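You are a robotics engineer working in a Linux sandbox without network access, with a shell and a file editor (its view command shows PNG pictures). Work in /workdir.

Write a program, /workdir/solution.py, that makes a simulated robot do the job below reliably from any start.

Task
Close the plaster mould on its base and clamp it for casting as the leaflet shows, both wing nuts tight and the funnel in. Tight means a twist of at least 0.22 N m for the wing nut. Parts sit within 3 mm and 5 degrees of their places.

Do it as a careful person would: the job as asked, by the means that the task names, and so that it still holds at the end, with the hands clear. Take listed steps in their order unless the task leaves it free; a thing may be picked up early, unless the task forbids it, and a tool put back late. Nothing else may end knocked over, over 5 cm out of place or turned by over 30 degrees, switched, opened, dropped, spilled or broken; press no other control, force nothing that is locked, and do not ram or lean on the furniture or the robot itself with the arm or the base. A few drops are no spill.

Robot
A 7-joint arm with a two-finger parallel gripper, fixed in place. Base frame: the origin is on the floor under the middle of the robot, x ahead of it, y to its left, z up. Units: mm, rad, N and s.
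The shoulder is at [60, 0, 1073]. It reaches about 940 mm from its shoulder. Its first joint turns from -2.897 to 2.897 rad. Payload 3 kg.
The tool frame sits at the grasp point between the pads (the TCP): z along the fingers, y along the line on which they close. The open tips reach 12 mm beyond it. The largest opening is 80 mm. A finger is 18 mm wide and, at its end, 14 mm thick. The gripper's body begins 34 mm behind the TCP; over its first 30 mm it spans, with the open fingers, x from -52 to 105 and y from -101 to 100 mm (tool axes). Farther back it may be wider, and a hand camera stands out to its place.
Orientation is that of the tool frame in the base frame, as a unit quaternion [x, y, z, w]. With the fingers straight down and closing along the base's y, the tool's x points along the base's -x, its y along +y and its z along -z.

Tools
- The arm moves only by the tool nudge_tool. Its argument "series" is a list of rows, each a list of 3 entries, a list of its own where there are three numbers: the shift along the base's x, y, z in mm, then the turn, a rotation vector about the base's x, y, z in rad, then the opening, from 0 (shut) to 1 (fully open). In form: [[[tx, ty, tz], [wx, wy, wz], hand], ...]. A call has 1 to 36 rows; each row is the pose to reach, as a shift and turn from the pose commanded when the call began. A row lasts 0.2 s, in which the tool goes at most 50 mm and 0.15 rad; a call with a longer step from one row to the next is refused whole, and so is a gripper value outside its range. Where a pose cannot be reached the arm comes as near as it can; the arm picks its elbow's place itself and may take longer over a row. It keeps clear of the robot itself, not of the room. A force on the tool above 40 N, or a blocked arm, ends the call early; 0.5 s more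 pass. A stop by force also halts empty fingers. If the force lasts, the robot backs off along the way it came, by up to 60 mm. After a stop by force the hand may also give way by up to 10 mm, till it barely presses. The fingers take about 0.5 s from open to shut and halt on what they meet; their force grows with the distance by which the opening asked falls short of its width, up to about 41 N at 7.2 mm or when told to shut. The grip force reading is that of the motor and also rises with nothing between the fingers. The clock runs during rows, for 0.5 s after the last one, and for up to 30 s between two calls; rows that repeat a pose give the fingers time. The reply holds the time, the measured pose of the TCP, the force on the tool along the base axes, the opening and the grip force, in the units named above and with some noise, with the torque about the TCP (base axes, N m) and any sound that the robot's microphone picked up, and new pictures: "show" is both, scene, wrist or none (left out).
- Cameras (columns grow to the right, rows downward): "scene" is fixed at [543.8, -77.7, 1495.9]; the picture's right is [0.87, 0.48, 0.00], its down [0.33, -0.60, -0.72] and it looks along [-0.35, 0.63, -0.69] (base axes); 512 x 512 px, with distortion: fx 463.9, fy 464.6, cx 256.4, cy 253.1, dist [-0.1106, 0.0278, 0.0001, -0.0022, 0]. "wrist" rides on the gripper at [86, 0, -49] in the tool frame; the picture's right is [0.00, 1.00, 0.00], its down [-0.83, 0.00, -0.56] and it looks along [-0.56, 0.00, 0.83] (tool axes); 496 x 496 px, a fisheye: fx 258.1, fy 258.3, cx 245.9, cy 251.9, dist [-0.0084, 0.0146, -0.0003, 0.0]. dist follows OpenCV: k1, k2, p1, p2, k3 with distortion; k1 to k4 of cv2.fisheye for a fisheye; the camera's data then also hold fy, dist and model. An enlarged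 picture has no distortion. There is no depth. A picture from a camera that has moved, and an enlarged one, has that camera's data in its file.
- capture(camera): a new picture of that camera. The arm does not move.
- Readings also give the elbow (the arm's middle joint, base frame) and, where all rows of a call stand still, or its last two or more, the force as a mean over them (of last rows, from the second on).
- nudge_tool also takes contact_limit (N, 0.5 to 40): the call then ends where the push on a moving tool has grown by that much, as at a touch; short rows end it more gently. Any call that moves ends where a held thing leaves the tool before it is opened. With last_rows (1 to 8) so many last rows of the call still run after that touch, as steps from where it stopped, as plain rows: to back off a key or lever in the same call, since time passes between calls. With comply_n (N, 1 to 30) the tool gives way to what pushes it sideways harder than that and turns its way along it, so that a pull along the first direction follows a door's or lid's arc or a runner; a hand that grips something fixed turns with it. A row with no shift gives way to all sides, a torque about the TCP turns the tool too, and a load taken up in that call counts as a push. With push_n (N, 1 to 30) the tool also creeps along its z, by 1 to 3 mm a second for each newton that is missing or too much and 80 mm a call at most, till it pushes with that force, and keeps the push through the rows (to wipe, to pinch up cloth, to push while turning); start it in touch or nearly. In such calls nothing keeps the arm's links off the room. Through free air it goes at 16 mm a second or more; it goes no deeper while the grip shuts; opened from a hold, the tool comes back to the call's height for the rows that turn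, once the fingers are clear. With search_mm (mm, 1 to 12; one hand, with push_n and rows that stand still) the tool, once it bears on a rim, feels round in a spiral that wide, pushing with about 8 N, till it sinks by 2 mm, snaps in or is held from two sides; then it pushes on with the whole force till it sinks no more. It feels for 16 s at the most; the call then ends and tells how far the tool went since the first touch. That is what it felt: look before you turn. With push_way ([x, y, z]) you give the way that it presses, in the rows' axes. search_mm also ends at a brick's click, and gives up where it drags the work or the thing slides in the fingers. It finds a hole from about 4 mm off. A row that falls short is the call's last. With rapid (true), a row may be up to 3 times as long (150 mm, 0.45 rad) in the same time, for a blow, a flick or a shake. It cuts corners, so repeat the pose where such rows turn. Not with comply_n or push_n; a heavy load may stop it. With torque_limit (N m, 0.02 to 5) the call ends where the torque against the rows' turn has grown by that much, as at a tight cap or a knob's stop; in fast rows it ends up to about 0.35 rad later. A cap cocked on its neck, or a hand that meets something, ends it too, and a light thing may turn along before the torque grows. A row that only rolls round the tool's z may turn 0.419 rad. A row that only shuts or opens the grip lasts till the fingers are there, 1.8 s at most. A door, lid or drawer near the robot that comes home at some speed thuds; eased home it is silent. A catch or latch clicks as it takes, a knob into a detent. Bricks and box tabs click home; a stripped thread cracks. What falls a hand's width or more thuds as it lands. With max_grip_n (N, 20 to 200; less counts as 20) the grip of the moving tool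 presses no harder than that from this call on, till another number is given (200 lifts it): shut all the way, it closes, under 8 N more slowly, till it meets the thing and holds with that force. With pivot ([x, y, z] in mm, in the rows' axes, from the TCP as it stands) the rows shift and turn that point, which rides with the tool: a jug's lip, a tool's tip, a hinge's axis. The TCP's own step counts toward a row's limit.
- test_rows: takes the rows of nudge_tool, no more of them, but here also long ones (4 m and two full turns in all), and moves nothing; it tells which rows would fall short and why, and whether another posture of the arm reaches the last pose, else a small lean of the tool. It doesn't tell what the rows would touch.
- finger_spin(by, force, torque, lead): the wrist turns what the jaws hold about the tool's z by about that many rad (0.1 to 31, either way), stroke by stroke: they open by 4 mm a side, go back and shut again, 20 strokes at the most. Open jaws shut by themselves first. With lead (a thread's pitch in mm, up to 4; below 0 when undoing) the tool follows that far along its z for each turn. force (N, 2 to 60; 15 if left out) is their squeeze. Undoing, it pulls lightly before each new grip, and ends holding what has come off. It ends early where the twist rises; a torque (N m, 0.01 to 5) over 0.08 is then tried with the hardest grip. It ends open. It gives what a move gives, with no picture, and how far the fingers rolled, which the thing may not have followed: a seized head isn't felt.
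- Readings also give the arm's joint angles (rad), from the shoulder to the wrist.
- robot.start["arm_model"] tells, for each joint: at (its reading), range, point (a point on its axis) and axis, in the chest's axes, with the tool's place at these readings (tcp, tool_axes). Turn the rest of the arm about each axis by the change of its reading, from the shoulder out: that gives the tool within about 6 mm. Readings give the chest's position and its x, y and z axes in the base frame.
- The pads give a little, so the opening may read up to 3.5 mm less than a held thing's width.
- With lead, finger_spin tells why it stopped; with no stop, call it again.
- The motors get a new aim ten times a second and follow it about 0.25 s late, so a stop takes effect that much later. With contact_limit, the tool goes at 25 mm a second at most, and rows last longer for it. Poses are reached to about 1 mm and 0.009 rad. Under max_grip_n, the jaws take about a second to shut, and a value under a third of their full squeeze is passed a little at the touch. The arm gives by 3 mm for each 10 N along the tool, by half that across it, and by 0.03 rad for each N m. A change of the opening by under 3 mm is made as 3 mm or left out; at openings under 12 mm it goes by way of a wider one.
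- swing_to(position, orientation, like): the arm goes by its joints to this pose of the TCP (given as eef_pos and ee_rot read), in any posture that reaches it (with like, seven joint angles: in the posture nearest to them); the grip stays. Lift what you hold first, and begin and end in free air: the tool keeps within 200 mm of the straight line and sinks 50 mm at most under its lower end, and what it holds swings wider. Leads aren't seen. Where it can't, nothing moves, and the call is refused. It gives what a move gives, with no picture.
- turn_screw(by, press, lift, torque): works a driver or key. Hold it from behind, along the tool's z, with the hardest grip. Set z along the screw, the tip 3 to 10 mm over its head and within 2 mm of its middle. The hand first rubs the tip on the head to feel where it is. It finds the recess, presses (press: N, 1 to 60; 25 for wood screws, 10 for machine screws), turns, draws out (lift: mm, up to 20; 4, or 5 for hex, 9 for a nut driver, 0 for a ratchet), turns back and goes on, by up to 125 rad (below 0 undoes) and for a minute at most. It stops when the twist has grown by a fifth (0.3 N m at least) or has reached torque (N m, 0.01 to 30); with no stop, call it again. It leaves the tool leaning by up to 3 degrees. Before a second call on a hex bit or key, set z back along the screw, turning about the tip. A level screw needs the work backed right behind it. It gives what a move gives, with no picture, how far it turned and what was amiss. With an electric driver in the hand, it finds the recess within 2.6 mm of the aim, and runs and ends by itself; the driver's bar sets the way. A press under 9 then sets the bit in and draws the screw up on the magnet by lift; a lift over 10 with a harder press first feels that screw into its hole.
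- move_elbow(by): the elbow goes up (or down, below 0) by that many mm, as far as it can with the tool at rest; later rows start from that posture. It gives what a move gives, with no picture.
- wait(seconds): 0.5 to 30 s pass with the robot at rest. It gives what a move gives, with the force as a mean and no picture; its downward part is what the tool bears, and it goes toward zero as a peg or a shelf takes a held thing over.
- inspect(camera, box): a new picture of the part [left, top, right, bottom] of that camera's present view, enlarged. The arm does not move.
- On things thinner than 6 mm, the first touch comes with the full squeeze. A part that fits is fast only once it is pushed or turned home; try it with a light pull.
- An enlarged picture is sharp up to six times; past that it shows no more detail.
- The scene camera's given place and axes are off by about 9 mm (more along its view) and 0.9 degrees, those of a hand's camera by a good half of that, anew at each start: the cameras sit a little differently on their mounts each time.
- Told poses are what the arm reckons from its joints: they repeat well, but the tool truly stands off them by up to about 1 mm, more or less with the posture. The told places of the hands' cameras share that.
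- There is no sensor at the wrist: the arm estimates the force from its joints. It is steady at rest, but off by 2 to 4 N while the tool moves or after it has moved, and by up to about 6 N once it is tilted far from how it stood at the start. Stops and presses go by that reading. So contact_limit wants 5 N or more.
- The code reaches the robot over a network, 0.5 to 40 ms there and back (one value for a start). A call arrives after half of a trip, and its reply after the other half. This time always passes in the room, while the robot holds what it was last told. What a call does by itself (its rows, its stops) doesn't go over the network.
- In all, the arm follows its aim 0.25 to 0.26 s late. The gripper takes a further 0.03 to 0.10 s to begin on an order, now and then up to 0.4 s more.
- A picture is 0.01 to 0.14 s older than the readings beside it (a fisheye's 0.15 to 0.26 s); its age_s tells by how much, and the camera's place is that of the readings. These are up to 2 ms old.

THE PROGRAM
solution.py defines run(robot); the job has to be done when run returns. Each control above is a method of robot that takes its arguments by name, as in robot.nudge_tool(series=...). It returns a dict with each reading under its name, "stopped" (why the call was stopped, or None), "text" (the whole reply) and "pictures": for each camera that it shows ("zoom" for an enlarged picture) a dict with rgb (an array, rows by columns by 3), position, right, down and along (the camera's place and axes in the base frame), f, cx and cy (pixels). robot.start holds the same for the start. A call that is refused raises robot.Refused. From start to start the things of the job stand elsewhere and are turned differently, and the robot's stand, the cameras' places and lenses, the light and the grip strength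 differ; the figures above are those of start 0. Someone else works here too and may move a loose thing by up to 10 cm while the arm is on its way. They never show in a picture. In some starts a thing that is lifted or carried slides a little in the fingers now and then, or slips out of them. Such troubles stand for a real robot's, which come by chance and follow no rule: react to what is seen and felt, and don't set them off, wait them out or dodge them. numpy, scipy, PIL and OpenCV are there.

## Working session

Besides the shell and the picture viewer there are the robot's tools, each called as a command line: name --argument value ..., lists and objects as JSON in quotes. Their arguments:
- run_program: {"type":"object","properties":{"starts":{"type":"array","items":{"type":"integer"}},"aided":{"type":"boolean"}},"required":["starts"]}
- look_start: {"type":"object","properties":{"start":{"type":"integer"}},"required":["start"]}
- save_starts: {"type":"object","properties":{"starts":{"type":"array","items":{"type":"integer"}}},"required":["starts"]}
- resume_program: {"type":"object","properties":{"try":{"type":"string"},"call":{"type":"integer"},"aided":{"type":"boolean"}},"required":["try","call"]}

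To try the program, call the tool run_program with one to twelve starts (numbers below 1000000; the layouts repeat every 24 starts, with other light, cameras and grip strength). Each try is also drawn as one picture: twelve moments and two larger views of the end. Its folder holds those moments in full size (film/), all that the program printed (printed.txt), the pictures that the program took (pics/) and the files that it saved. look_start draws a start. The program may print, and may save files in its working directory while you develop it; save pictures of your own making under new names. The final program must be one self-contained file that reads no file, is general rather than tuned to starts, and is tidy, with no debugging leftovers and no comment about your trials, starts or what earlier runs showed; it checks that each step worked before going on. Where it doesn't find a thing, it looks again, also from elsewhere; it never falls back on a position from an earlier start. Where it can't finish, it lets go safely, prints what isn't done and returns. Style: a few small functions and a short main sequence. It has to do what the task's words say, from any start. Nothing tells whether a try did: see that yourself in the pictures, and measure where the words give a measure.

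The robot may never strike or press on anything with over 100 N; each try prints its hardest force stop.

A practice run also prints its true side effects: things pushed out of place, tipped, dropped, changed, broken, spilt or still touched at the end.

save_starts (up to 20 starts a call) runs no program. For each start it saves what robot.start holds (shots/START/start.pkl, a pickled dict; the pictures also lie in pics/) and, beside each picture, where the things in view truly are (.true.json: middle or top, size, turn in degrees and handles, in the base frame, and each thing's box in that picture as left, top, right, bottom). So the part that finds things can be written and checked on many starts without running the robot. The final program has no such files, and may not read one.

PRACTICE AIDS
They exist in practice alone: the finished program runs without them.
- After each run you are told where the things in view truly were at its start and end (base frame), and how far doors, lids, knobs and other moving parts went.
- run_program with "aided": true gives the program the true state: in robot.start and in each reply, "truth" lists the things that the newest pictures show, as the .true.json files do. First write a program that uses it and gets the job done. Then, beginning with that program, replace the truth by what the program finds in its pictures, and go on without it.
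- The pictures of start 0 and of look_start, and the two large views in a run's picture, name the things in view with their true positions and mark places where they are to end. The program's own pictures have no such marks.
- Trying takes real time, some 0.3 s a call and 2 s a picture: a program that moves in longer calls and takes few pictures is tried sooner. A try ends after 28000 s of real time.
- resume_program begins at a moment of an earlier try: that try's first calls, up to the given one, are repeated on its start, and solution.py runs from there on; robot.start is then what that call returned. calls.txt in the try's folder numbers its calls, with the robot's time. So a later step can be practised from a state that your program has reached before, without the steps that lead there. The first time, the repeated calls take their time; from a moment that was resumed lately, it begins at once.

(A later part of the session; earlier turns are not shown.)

View /workdir/v/a.png

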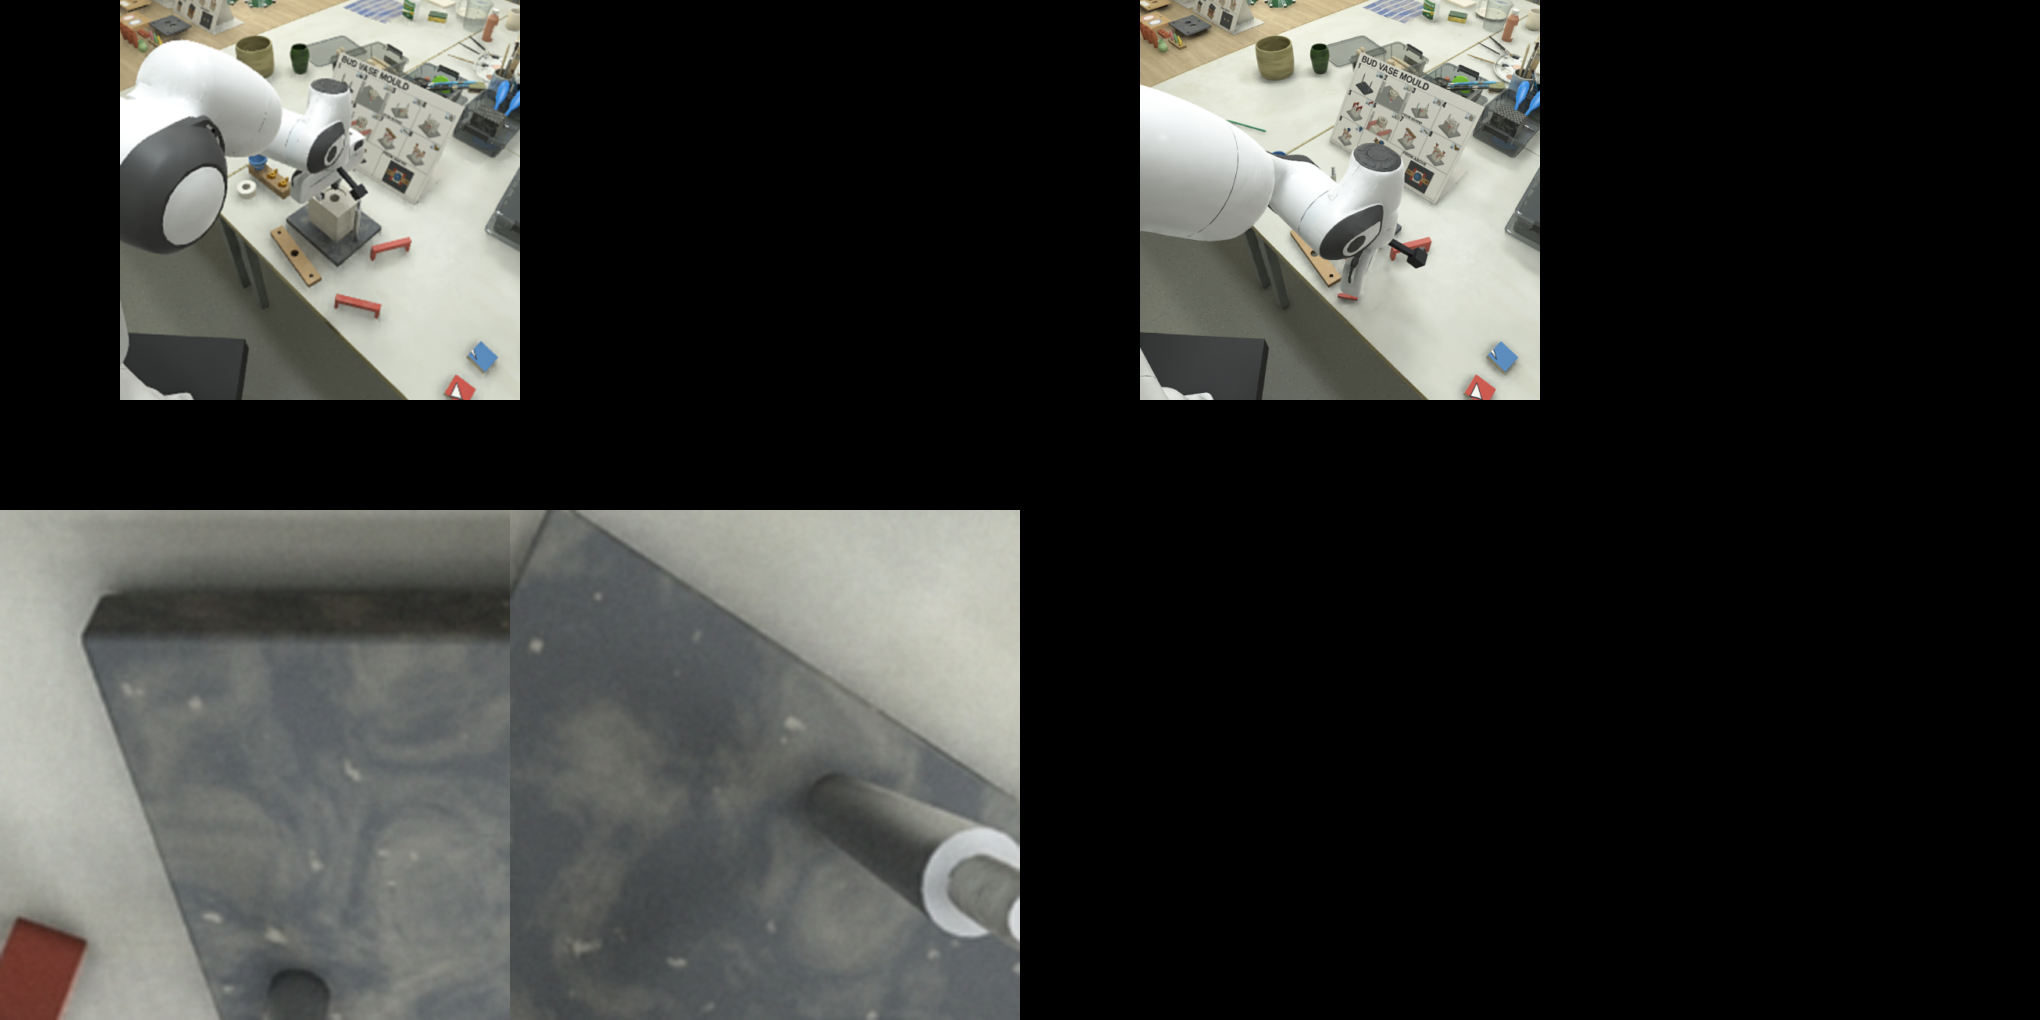

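```bash
cd /workdir && ls && cat build.sh && wc -l src/*.py && cat src/a_geom.py src/b_parts.py
```

```text
C1.npy
base_dev.py
build.sh
devlog.py
dims.py
dv.py
e1.py
mont.py
off.py
pics
replay.py
runs
shots
shots.sh
solution.py
src
start0
t1.py
t10.py
t2.py
t3.py
t4.py
t5.py
t6.py
t7.py
t8.py
t9.py
v
#!/bin/bash
# build.sh [dev [extra.py]]
cd /workdir
cat src/a_geom.py src/b_parts.py src/c_view.py src/c_search.py src/d_*.py src/e_*.py $(ls src/[f-y]_*.py 2>/dev/null) src/z_main.py > solution.py
if [ "$1" = dev ]; then cat devlog.py $2 >> solution.py; fi
python3 -c "exec(open('solution.py').read())" && wc -l solution.py
  167 src/a_geom.py
   88 src/b_parts.py
   61 src/c_search.py
  134 src/c_view.py
   69 src/d_arm.py
  187 src/e_cell.py
  150 src/f_steps.py
    9 src/z_main.py
  865 total
"""Closes the plaster mould on its base and clamps it, in the order of the leaflet.

Every part has a small solid model. Its edges are matched with those in the pictures, on the
table, in the fingers and on the mould, and each step is checked before the next one begins.
Units are mm, rad and N; a pose is a 4 x 4 matrix.
"""
from collections import namedtuple
from functools import lru_cache
from itertools import islice

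import cv2
import numpy as np
from numpy.linalg import inv, norm
from scipy import fft
from scipy.spatial.transform import Rotation

DEG = np.pi / 180


class Trouble(Exception):
    """A step did not work."""


# ---------------------------------------------------------------- poses

def pose(x=0.0, y=0.0, z=0.0, rx=0.0, ry=0.0, rz=0.0):
    T = np.eye(4)
    T[:3, :3] = Rotation.from_rotvec([rx, ry, rz]).as_matrix()
    T[:3, 3] = x, y, z
    return T


def apply(T, points):
    return np.asarray(points, float) @ T[:3, :3].T + T[:3, 3]


def turn_of(T):
    return Rotation.from_matrix(T[:3, :3]).as_rotvec()


def heading(T):
    return np.arctan2(T[1, 0], T[0, 0])


def apart(A, B):
    """The distance (mm) and the angle (degrees) between two poses."""
    return norm(A[:3, 3] - B[:3, 3]), norm(turn_of(A @ inv(B))) / DEG


def unit(v):
    return v / np.maximum(norm(v, axis=-1, keepdims=True), 1e-9)


# ---------------------------------------------------------------- solid models

def line(a, b):
    """Points along a straight edge, each with its direction."""
    a, b = np.array(a, float), np.array(b, float)
    n = max(2, int(norm(b - a) / (2 + norm(b - a) / 60)))
    points = a + (np.arange(n)[:, None] + 0.5) / n * (b - a)
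    return np.hstack([points, np.tile(unit(b - a), (n, 1))])


class Prism:
    """A convex outline of (u, z) corners, drawn out along a level axis: y if u is x, or x if u is y."""

    def __init__(self, corners, span, along=1):
        self.corners, self.span, self.along = np.array(corners, float), span, along
        inward = unit(np.roll(self.corners, -1, 0) - self.corners)[:, ::-1] * [-1, 1]
        self.inward = inward * np.sign(inward[0] @ (self.corners.mean(0) - self.corners[0]))
        self.offset = (self.inward * self.corners).sum(1)

    def depth(self, P):
        depth = np.minimum(P[..., self.along] - self.span[0], self.span[1] - P[..., self.along])
        for (a, b), offset in zip(self.inward, self.offset):
            depth = np.minimum(depth, a * P[..., 1 - self.along] + b * P[..., 2] - offset)
        return depth

    def creases(self):
        near, far = (np.insert(self.corners, self.along, end, axis=1) for end in self.span)
        return np.vstack([line(a, b) for a, b in (*zip(near, far), *zip(near, np.roll(near, 1, 0)),
                                                  *zip(far, np.roll(far, 1, 0)))])

    def outline(self, eye):
        return []


def box(x, y, z):
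    return Prism([(x[0], z[0]), (x[1], z[0]), (x[1], z[1]), (x[0], z[1])], sorted(y))


class Round:
    """A body of revolution about an upright axis; its profile is a list of (z, radius)."""

    def __init__(self, *profile, x=0.0):
        self.z, self.r = np.array(profile, float).T
        self.x = x

    def depth(self, P):
        side = np.interp(P[..., 2], self.z, self.r) - np.hypot(P[..., 0] - self.x, P[..., 1])
        return np.minimum(side, np.minimum(P[..., 2] - self.z[0], self.z[-1] - P[..., 2]))

    def creases(self):
        a = [np.linspace(0, 2 * np.pi, int(16 + 2 * r), endpoint=False) + 0.04 for r in self.r]
        return np.vstack([np.c_[self.x + r * np.cos(t), r * np.sin(t), z + 0 * t, -np.sin(t), np.cos(t), 0 * t]
                          for z, r, t in zip(self.z, self.r, a)])

    def outline(self, eye):
        lines, away = [], np.hypot(eye[0] - self.x, eye[1])
        for z0, r0, z1, r1 in zip(self.z, self.r, self.z[1:], self.r[1:]):
            cos = (r0 + (eye[2] - z0) * (r1 - r0) / max(z1 - z0, 1e-6)) / max(away, 1e-6)
            if z1 - z0 > 3 and abs(cos) < 0.95:
                for t in np.arctan2(eye[1], eye[0] - self.x) + np.array([1, -1]) * np.arccos(cos):
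                    lines.append(line(*[[self.x + r * np.cos(t), r * np.sin(t), z] for z, r in ((z0, r0), (z1, r1))]))
        return lines


class Shape:
    """Solids less holes, with the edges that a picture can show."""

    def __init__(self, solids, holes=(), drawn=()):
        self.solids, self.holes = solids, holes
        edges = np.vstack([s.creases() for s in (*solids, *holes)])
        u = unit(np.cross(edges[:, 3:], [0.48, 0.6, 0.64]))
        v = np.cross(edges[:, 3:], u)
        share = np.mean([self.depth(edges[:, :3] + 0.4 * (np.cos(t) * u + np.sin(t) * v)) > 0
                         for t in np.arange(36) * 10 * DEG], axis=0)
        self.creases = np.vstack([edges[(abs(share - 0.5) > 0.07) & (abs(share - 0.5) < 0.42)], *drawn])
        self.skin = np.vstack([edges] + [e for s in solids for eye in np.eye(3)[:2] * 1e4 for e in s.outline(eye)])[:, :3]
        self.skin = self.skin[self.depth(self.skin) > -0.1]
        self.low, self.high = self.skin.min(0), self.skin.max(0)
        cloud = np.random.default_rng(0).uniform(self.low, self.high, (1500, 3))
        self.core = cloud[self.depth(cloud) > 1][:150]

    def depth(self, P):
        """How far inside the points lie; below 0 outside."""
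        inside = np.max([s.depth(P) for s in self.solids], axis=0)
        return np.min([inside] + [-h.depth(P) for h in self.holes], axis=0)

    def depth_of_box(self, P):
        return np.minimum(P - self.low, self.high - P).min(-1)

    def edges(self, eye):
        return np.vstack([self.creases] + [e for s in self.solids for e in s.outline(eye)])

    def hides(self, eye, points, slack=0.0):
        """Which of the points it hides from the eye."""
        ray = eye - points
        ray = np.where(abs(ray) < 1e-6, 1e-6, ray)
        ends = np.sort([(self.low - slack - 0.5 - points) / ray, (self.high + slack + 0.5 - points) / ray], axis=0)
        first, last = np.maximum(ends[0].max(1), 0), np.minimum(ends[1].min(1), 1)
        hidden = first < last
        t = first[hidden, None] + (last - first)[hidden, None] * np.linspace(0.02, 1, 40) ** 1.5
        hidden[hidden] = (self.depth(points[hidden, None] + t[..., None] * ray[hidden, None]) > 0.2 - slack).any(1)
        return hidden


def gap(a, where_a, b, where_b):
    """About how far apart two shapes are, 30 at the most; below 0 where they overlap."""
    least = 30.0
    for one, other, T in ((a, b, inv(where_b) @ where_a), (b, a, inv(where_a) @ where_b)):
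        if other.depth_of_box(apply(T, (one.low + one.high) / 2)) < -norm(one.high - one.low) / 2 - least:
            break
        P = apply(T, one.skin)
        P = P[other.depth_of_box(P) > -least]
        least = min(least, -other.depth(P).max(initial=-least))
    return least


# ---------------------------------------------------------------- the parts, each standing on z = 0

def bore(radius, height, x=0.0):
    return Round((-1, radius), (0, radius), (height, radius), (height + 1, radius), x=x)


TABLE, SLAB, STUD_X, SHOULDER_Z, STUD_TOP = 750, 16, 78, 126, 154
STUD = (-1, 7), (0, 7), (SHOULDER_Z, 7), (SHOULDER_Z + 0.01, 3.9), (STUD_TOP - 1, 3.9), (STUD_TOP, 2.9)
CAVITY = (19.51, 21), (34, 26.4), (48, 27.7), (64, 24.5), (80, 15), (90, 11.5), (100, 13)
PARTING = (0, 24.6), (19.5, 24.6), *CAVITY, (100.01, 28.75), (105, 29.75)
WING = (8, 2.4), (18.6, 9), (20, 20), (17.6, 23), (12.9, 23), (8, 12)

BASE = Shape([box((-100, 100), (-85, 85), (-SLAB, 0)), Round((-1, 6), (0, 6), (7, 6), (8.5, 4.5)),
              Round(*STUD, x=-STUD_X), Round(*STUD, x=STUD_X)])
PLUG = Shape([Round((0, 24), (18, 24), (18.01, 15), (21, 13))])
HALF = Shape([box((-52, 52), (0, 42), (0, 105))], [Round((-1, 24.6), *PARTING, (106, 29.75))],
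             [line((s * r0, 0, z0), (s * r1, 0, z1)) for (z0, r0), (z1, r1) in zip(PARTING, PARTING[1:]) for s in (1, -1)])
YOKE = Shape([box((-8, 8), (-51.5, 51.5), (0, 47))],
             [box((-9, 9), (-42.5, 42.5), (-1, 33)), Prism([(-46, -1), (46, -1), (42.5, 9), (-42.5, 9)], (-9, 9), 0)],
             [line((x, a * s, za), (x, b * s, zb)) for x in (-8, 8) for s in (1, -1)
              for a, za, b, zb in ((0, 33, 42.5, 33), (42.5, 33, 42.5, 9))])
COLLAR = Shape([Round((0, 26.5), (1.5, 28), (24.5, 28), (26, 26.5))], [bore(12.4, 26)])
BAR = Shape([box((-95, 95), (-19, 19), (0, 16))], [bore(4.75, 16, -STUD_X), bore(10, 16), bore(4.75, 16, STUD_X)])
NUT = Shape([Round((0, 9), (11, 9), (12, 8))] + [Prism(np.multiply(WING, (s, 1)), (-2, 2)) for s in (1, -1)],
            [bore(4.25, 12)])
FUNNEL = Shape([Round((-24, 8), (-0.01, 9.4), (0, 14), (2.8, 14), (2.81, 9.25), (28, 28), (40, 28))],
               [Round((4, 6.3), (28, 25.3), (40, 25.3), (41, 25.3))])
REST = Shape([box((-80, 80), (-22, 22), (0, 30))])
LEAFLET = Shape([Prism([(-97, 0), (96, 0), (53, 265)], (-210, 210), 0)], [],
                [line((x0, 150 * up0 - 97, 265 * up0), (x1, 150 * up1 - 97, 265 * up1)) for x0, up0, x1, up1 in (
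                    (-201, 0.325, 201, 0.325), (-201, 0.615, 201, 0.615), (84, 0.05, 165, 0.05), (84, 0.275, 165, 0.275),
                    (84, 0.05, 84, 0.275), (165, 0.05, 165, 0.275))])


@lru_cache
def fingers(opening):
    """Both fingers in the tool's axes."""
    return Shape([Prism([(s * (opening / 2 + y), z) for y, z in outline], (-half, half), 0) for s in (1, -1)
                  for half, outline in ((9, ((0, 12), (14, 12), (14, -6), (0, -6))),
                                        (10.5, ((1, -6), (15, -6), (27, -24), (27, -34), (10, -34))))])


def pads(opening):
    """The dark faces of the fingers, as the hand camera sees them."""
    return Shape([box((-9.6, 8.4), (s * (opening / 2 + 0.1), s * (opening / 2 + 9.5)), (-4.85, 10.55)) for s in (1, -1)])


PALM = Shape([box((-22, 22), (-102, 102), (-50, -34)), box((-30, 30), (-104, 104), (-105, -50)),
              box((-43, 43), (-90, 90), (-150, -100)), box((-55, 55), (-55, 55), (-290, -150)),
              box((-53, -28), (-18, 18), (-86, -44))])
CAMERA = Shape([box((72, 106), (-14, 14), (-76, -40)), box((25, 85), (-6, 6), (-96, -60))])
DOWN = pose(rx=np.pi)


def tool_at(point, towards, pitch=0.0):
    """Fingers down at a point, the camera's side turned to a heading; a pitch below 0 lowers the camera."""
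    return pose(*point, rz=towards) @ DOWN @ pose(ry=pitch)


Grip = namedtuple("Grip", "tool width opening cost")
Kind = namedtuple("Kind", "name shape colour turns grips", defaults=[()])


def grips(width, play, points, headings, pitches=(0, 12, -12, 24, -24, 36, -36), cost=0.0):
    """Ways to hold a part; a pitched hand is raised so that its fingertips come no lower."""
    return [Grip(pose(z=9 * abs(np.sin(p * DEG)) + 12 * np.cos(p * DEG) - 12) @ tool_at(point, h * DEG, p * DEG),
                 width, width + 2 * play, cost + abs(p) / 8 + i / 2)
            for i, point in enumerate(points) for h in headings for p in pitches]


# Colours are ranges of hue (degrees), saturation and brightness (the table's is 1).
WHITE, SLATE = ((-180, 180), (0, 0.22), (0.3, 9)), ((-180, 180), (0, 0.35), (0, 0.68))
RED, BLUE = ((-20, 15), (0.3, 1), (0.1, 9)), ((-175, -115), (0.25, 1), (0.05, 9))
WOOD, BRASS = ((10, 50), (0.24, 0.75), (0.1, 9)), ((18, 65), (0.5, 1), (0.1, 9))
ROUND = range(0, 360, 15)

base = Kind("base", BASE, SLATE, np.arange(0, 180, 3))
leaflet = Kind("leaflet", LEAFLET, WHITE, np.arange(-30, 31, 1.5))
rest = Kind("rest", REST, WOOD, np.arange(0, 180, 3))
plug = Kind("plug", PLUG, WHITE, np.zeros(1), grips(48, 5, [(0, 0, 14.5)], ROUND))
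half = Kind("mould half", HALF, WHITE, np.arange(0, 360, 5), grips(34, 9, [(0, 25, 99)], (0, 180), (0,)))
yoke = Kind("yoke", YOKE, RED, np.arange(0, 180, 5), grips(16, 6, [(0, 33, 47), (0, -33, 47)], (90, 270)))
collar = Kind("collar", COLLAR, WHITE, np.zeros(1), grips(56, 5, [(0, 0, 19.5)], ROUND))
bar = Kind("bar", BAR, WOOD, np.arange(0, 180, 2.5), grips(38, 4, [(x, 0, 14.5) for x in (0, 24, -24)], (0, 180)))
nut = Kind("wing nut", NUT, BRASS, np.arange(0, 180, 10), grips(18, 4, [(0, 0, 14)], (0, 180), (0,)))
funnel = Kind("funnel", FUNNEL, BLUE, np.zeros(1), grips(56, 5, [(0, 0, 38)], ROUND))
```

```bash
cd /workdir && cat src/c_view.py src/c_search.py src/d_arm.py
```

```text
# ---------------------------------------------------------------- pictures

class View:
    """A picture, its camera's pose, and the bodies known to be in the way, each as (shape, pose)."""

    def __init__(self, picture, camera, white, tool=None, opening=0):
        self.data, self.camera, self.tool, self.clear_side = picture, camera, tool, np.array([0, 0, 1])
        self.blockers = self.hand = [] if tool is None else [(fingers(round(opening)), tool)]
        if tool is not None:
            self.clear_side = np.cross(*apply(inv(camera) @ tool, [(22, 50, -32), (22, -50, -32)]))
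        self.image = (picture["rgb"] / white).astype(np.float32)
        grain = self.image - cv2.GaussianBlur(self.image, (0, 0), 1.5)
        self.grain = float(np.clip(np.percentile(abs(grain[::3, ::3]), 45), 0.5, 3))

    def pixels(self, P):
        """Pixels of points given in the camera's axes."""
        return project(self.data, P)

    def sample(self, image, pixels):
        x, y = np.moveaxis(pixels.astype(np.float32), -1, 0)
        return cv2.remap(image, x, y, cv2.INTER_LINEAR, borderMode=cv2.BORDER_REPLICATE)

    def shows(self, P):
        size = np.array(self.image.shape[1::-1])
        inside = (abs(self.pixels(P) - size / 2) < size / 2 - 4).all(-1)
        return inside & (P[..., 2] > 0.4 * norm(P, axis=-1)) & (P @ self.clear_side > 0)

    def tinted(self, colour):
        """1 where the picture has this colour."""
        hue, saturation, value = np.moveaxis(cv2.cvtColor(cv2.blur(self.image, (3, 3)), cv2.COLOR_RGB2HSV), -1, 0)
        values = (hue + 180) % 360 - 180, saturation, value / np.percentile(value[::4, ::4], 90)
        return np.all([(low <= v) & (v <= high) for v, (low, high) in zip(values, colour)], axis=0).astype(np.float32)

    def uncovered(self, points, T):
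        """Those of the points, at the pose T in the camera's axes, that nothing else hides."""
        points = points[self.shows(apply(T, points[:, :3]))]
        for other, where in self.blockers:
            to_other = inv(where) @ self.camera
            points = points[~other.hides(to_other[:3, 3], apply(to_other @ T, points[:, :3]), slack=0.8)]
        return points

    def visible_edges(self, shape, T):
        eye = inv(T)[:3, 3]
        edges = self.uncovered(shape.edges(eye), T)
        return edges[~shape.hides(eye, edges[:, :3])]

    def match(self, edges, T, reach):
        """For each edge point: the picture's edge near it, the normal, mm per pixel, and how clear it is."""
        P = apply(T, edges[:, :3])
        at = self.pixels(P)
        along = self.pixels(P + edges[:, 3:] @ T[:3, :3].T) - at
        normal = unit(along)[:, ::-1] * [1, -1]
        across = unit(np.cross(P, edges[:, 3:] @ T[:3, :3].T))
        scale = 1 / np.maximum(abs(((self.pixels(P + across) - at) * normal).sum(1)), 1e-3)
        span = np.clip(reach / scale, 1.5, 60)
        steps = np.arange(-int(span.max()) - 5, int(span.max()) + 6)
        strip = np.mean([self.sample(self.image, (at + k * along)[:, None] + steps[:, None] * normal[:, None])
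                         for k in np.linspace(-1.2, 1.2, 7)], axis=0)
        slope = strip[:, 5:-3] - strip[:, 3:-5]
        sharp = np.minimum(norm(slope, axis=2), norm(slope - (strip[:, 8:] - strip[:, 6:-2]
                                                              + strip[:, 2:-6] - strip[:, :-8]) / 2, axis=2))
        slope, steps = norm(slope, axis=2), steps[5:-5]
        left, mid, right = slope[:, :-2], slope[:, 1:-1], slope[:, 2:]
        clear = sharp[:, 1:-1] ** 2 / (sharp[:, 1:-1] ** 2 + (5 * self.grain) ** 2) * ((mid >= left) & (mid > right))
        merit = clear * (1 + 0.1 * np.log1p(mid)) * np.maximum(1 - (steps / (span[:, None] + 1)) ** 2, 0)
        i = np.arange(len(P)), merit.argmax(1)
        shift = steps[i[1]] + (right[i] - left[i]) / np.maximum(2 * (2 * mid[i] - left[i] - right[i]), 1e-3) * (merit[i] > 0)
        return at + shift[:, None] * normal, normal, scale, clear[i] * (merit[i] > 0)


def colour_cast(picture):
    """The colour that the light and the camera give to the white table."""
    pixels = picture["rgb"].reshape(-1, 3)
    pixels = pixels[pixels.max(1) < 252]
    low, high = np.percentile(pixels.sum(1), (65, 90))
    white = np.median(pixels[(pixels.sum(1) >= low) & (pixels.sum(1) <= high)], axis=0)
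    return white / white.mean()


def told_pose(picture):
    axes = Rotation.from_matrix(np.c_[picture["right"], picture["down"], picture["along"]])
    return pose(*picture["position"], *axes.as_rotvec())


def project(camera, P):
    x, y, z = np.moveaxis(P, -1, 0)
    k = camera.get("dist", np.zeros(5))
    if camera.get("model") == "fisheye":
        r = np.maximum(np.hypot(x, y), 1e-9)
        t = np.arctan2(r, z)
        gain = t * np.polyval([k[3], k[2], k[1], k[0], 1], t * t) / r
        a, b = x * gain, y * gain
    else:
        x, y = x / np.maximum(z, 1), y / np.maximum(z, 1)
        r2 = x * x + y * y
        gain = np.polyval([k[4], k[1], k[0], 1], np.minimum(r2, 2))
        a = x * gain + 2 * k[2] * x * y + k[3] * (r2 + 2 * x * x)
        b = y * gain + 2 * k[3] * x * y + k[2] * (r2 + 2 * y * y)
    return np.stack([camera["f"] * a + camera["cx"], camera.get("fy", camera["f"]) * b + camera["cy"]], -1)


def fit(links, spread, reaches=(6, 4, 3, 2, 1.2, 0.8)):
    """Finds the numbers x that lay the models' edges on those of the pictures.

    A link is (view, shape, function of x that gives the shape's pose in the camera's axes);
    spread tells how far from 0 each number is expected. Returns x and the share of edges found.
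    """
    spread = np.array(spread, float)
    x, support = np.zeros(len(spread)), 0.0
    for reach in reaches:
        terms = []
        for view, shape, where in links:
            edges = view.visible_edges(shape, where(x))
            if len(edges) > 5:
                terms.append((view, where, edges[:, :3], *view.match(edges, where(x), reach)))
        if not terms:
            return x, 0.0
        scale, clear = (np.concatenate([t[i] for t in terms]) for i in (5, 6))

        def misses(x):
            return np.concatenate([((view.pixels(apply(where(x), P)) - at) * normal).sum(1)
                                   for view, where, P, at, normal, *_ in terms]) * scale

        J = np.array([misses(x + 1e-3 * s) - misses(x) for s in np.diag(spread)]).T / 1e-3
        start, step = misses(x), np.zeros(len(x))
        for width in (1.0, 0.6, 0.4, 0.3, 0.25):
            miss = start + J @ step
            weight = clear / (1 + (miss / (width * reach + 0.3 * scale)) ** 2) ** 2 / (0.3 * reach + 0.3 + scale) ** 2
            step -= np.linalg.solve(J.T * weight @ J + np.eye(len(x)), J.T * weight @ miss + x / spread + step)
        x = x + step * spread
        support = np.mean(clear * np.exp(-((start + J @ step) / (0.4 + 0.7 * scale)) ** 2))
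    return x, support


def edge_field(view, tint, plane, grid):
    """The picture's edges as if they lay in a plane: strength up to 1, and the direction doubled."""
    P = apply(inv(view.camera) @ plane, grid)
    at = view.pixels(P)
    flat = cv2.GaussianBlur(view.sample(view.image, at), (0, 0), 0.8)
    slope = cv2.Sobel(flat, -1, 1, 0, scale=1 / 8) + 1j * cv2.Sobel(flat, -1, 0, 1, scale=1 / 8)
    field = (slope ** 2).sum(2)
    field /= cv2.dilate(abs(field), np.ones((5, 5))) + (1.2 * view.grain) ** 2
    field *= view.shows(P) * cv2.dilate(view.sample(tint, at), np.ones((5, 5)))
    field = np.dstack([field.real, field.imag])
    return cv2.GaussianBlur(field, (0, 0), 1.0) - cv2.GaussianBlur(field, (0, 0), 3.0)


def search(views, kind, centre, reach, shape_at=np.eye(4)):
    """Yields poses round a centre, within reach (x, y), those first where the level edges fit the pictures best."""
    level = np.hstack([apply(shape_at, kind.shape.creases[:, :3]), kind.shape.creases[:, 3:] @ shape_at[:3, :3].T])
    level, tints = level[abs(level[:, 5]) < 0.2], [view.tinted(kind.colour) for view in views]
    cell = np.clip(np.sqrt(norm(kind.shape.high - kind.shape.low)) / 6, 1.2, 4)
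    rim = int(norm(level[:, :2], axis=1).max() / cell) + 2
    nx, ny = (int(r / cell) for r in reach)
    grid = np.dstack(np.meshgrid(np.arange(-nx - rim, nx + rim + 1), np.arange(-ny - rim, ny + rim + 1), [0])) * cell
    size = [cv2.getOptimalDFTSize(n) for n in grid.shape[:2]]
    layers, scores, turns = [], [], kind.turns * DEG
    while len(level):
        top = level[:, 2] > level[:, 2].max() - 3.1
        if top.sum() > 12:
            plane = centre @ pose(z=level[top, 2].mean())
            field = sum(edge_field(view, tint, plane, grid) for view, tint in zip(views, tints))
            layers.append((level[top], fft.fft2(field[..., 0] + 1j * field[..., 1], size)))
        level = level[~top]
    for turn in turns:
        total = 0
        for edges, spectrum in layers:
            stencil = np.zeros(size, np.complex64)
            x, y = np.rint(apply(pose(rz=turn), edges[:, :3])[:, :2] / cell).astype(int).T + rim
            np.add.at(stencil, (y, x), -((edges[:, 3] + 1j * edges[:, 4]) * np.exp(1j * turn)) ** 2)
            total = total + spectrum * fft.fft2(stencil).conj()
        scores.append(fft.ifft2(total).real[:2 * ny + 1, :2 * nx + 1])
    scores = np.array(scores)
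    for _ in range(300):
        k, i, j = np.unravel_index(scores.argmax(), scores.shape)
        yield centre @ pose((j - nx) * cell, (i - ny) * cell, rz=turns[k]) @ shape_at
        scores[np.cos(turns - turns[k]) > 0.96, max(i - 3, 0):i + 4, max(j - 3, 0):j + 4] -= 1e3


LEVEL = 4, 4, 0.01, 1e-4, 1e-4, 0.08


def refine(views, kind, guess, spread=LEVEL, reaches=(5, 3, 2, 1.2)):
    """Fits a pose near a guess; returns it with a score, from 0 to 1, for its edges and its colour."""
    x, support = fit([(v, kind.shape, lambda x, v=v: inv(v.camera) @ guess @ pose(*x)) for v in views], spread, reaches)
    found, tints, seen = guess @ pose(*x), [0.0], 0
    for view in views:
        T = inv(view.camera) @ found
        core = view.uncovered(kind.shape.core, T)
        seen += len(view.visible_edges(kind.shape, T))
        if len(core):
            tints.extend(view.sample(view.tinted(kind.colour), view.pixels(apply(T, core))[None])[0])
    return found, support * min(1, 1.4 * np.mean(tints)) * min(1, 6 * seen / len(kind.shape.creases))


# ---------------------------------------------------------------- the arm

class Arm:
    def __init__(self, robot):
        self.robot = robot
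        self.note(robot.start)
        self.aim, self.opening = self.pose, min(robot.start["gripper_width"], 80)
        self.shoulder = np.add(robot.start["chest position"], robot.start["arm_model"]["point"][1])

    def note(self, reply):
        self.reply, self.width = reply, reply["gripper_width"]
        self.pose = pose(*reply["eef_pos"], *Rotation.from_quat(reply["ee_rot"]).as_rotvec())

    def posture(self, T):
        """For a pose of the tool: the reach to spare, and the wrist's twist from 'camera towards the elbow'."""
        flange = T[:3, 3] - 207 * T[:3, 2]
        x, y, z = (self.shoulder - flange) @ T[:3, :3]
        span = np.hypot(np.hypot(x, y) - 88, z)
        rise = np.sqrt(max(360 ** 2 - span ** 2 / 4, 0))
        x, y, _ = ((self.shoulder - flange) / 2 + [0, 0, rise]) @ T[:3, :3]
        return 712 - span, (np.arctan2(y, x) + 135 * DEG) % (2 * np.pi) - 135 * DEG

    def strain(self, T):
        """0 for an easy pose, more near the limits of reach and twist, infinite beyond them."""
        spare, twist = self.posture(T)
        slack = 151 - abs(twist / DEG - 45)
        return np.inf if min(spare, slack) < 0 else max(0, 3 - spare / 8) + max(0, 3 - slack / 5)

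    def within_reach(self, T):
        """The pose, drawn in towards the shoulder if need be."""
        return pose(*unit((self.shoulder - T[:3, 3]) * [1, 1, 0]) * 1.2 * max(0, 4 - self.posture(T)[0])) @ T

    def path(self, start, end, step=40, turn_step=0.13):
        """Poses along a straight line, turning the way that the wrist allows."""
        def bearing(T):
            return np.arctan2(*(T[:2, 3] - self.shoulder[:2])[::-1]) + self.posture(T)[1]
        swing = bearing(end) - bearing(start)
        swing += turn_of(pose(rz=-swing) @ end @ inv(start))[2]
        lean, shift = turn_of(pose(rz=-swing) @ end @ inv(start)), end[:3, 3] - start[:3, 3]
        n = int(max(norm(shift) / step, (abs(swing) + norm(lean)) / turn_step)) + 1
        return [pose(*start[:3, 3] + s * shift, rz=s * swing) @ pose(0, 0, 0, *s * lean) @ pose(0, 0, 0, *turn_of(start))
                for s in np.arange(1, n + 1) / n]

    def follow(self, poses, **limits):
        """Moves through the poses; tells whether it got to the last one."""
        for i in range(0, len(poses), 36):
            rows = [[(T[:3, 3] - self.aim[:3, 3]).tolist(), turn_of(T @ inv(self.aim)).tolist(), float(self.opening) / 80]
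                    for T in poses[i:i + 36]]
            self.note(self.robot.nudge_tool(series=rows, **limits))
            self.aim = self.pose if self.reply["stopped"] else poses[i:i + 36][-1]
            if self.reply["stopped"]:
                return False
        return True

    def move(self, target, step=40, **limits):
        return self.follow(self.path(self.aim, target, step) + [target], **limits)

    def go(self, target, step=10, **limits):
        """A short, exact move: it makes up for how far the tool now stands off its aim."""
        return self.move(target @ inv(self.pose) @ self.aim, step, **limits)

    def rise(self, height, step=20):
        return self.move(self.within_reach(pose(z=height) @ self.aim), step)

    def jaws(self, opening, **limits):
        self.opening = opening
        self.follow([self.aim] * 3, **limits)
```

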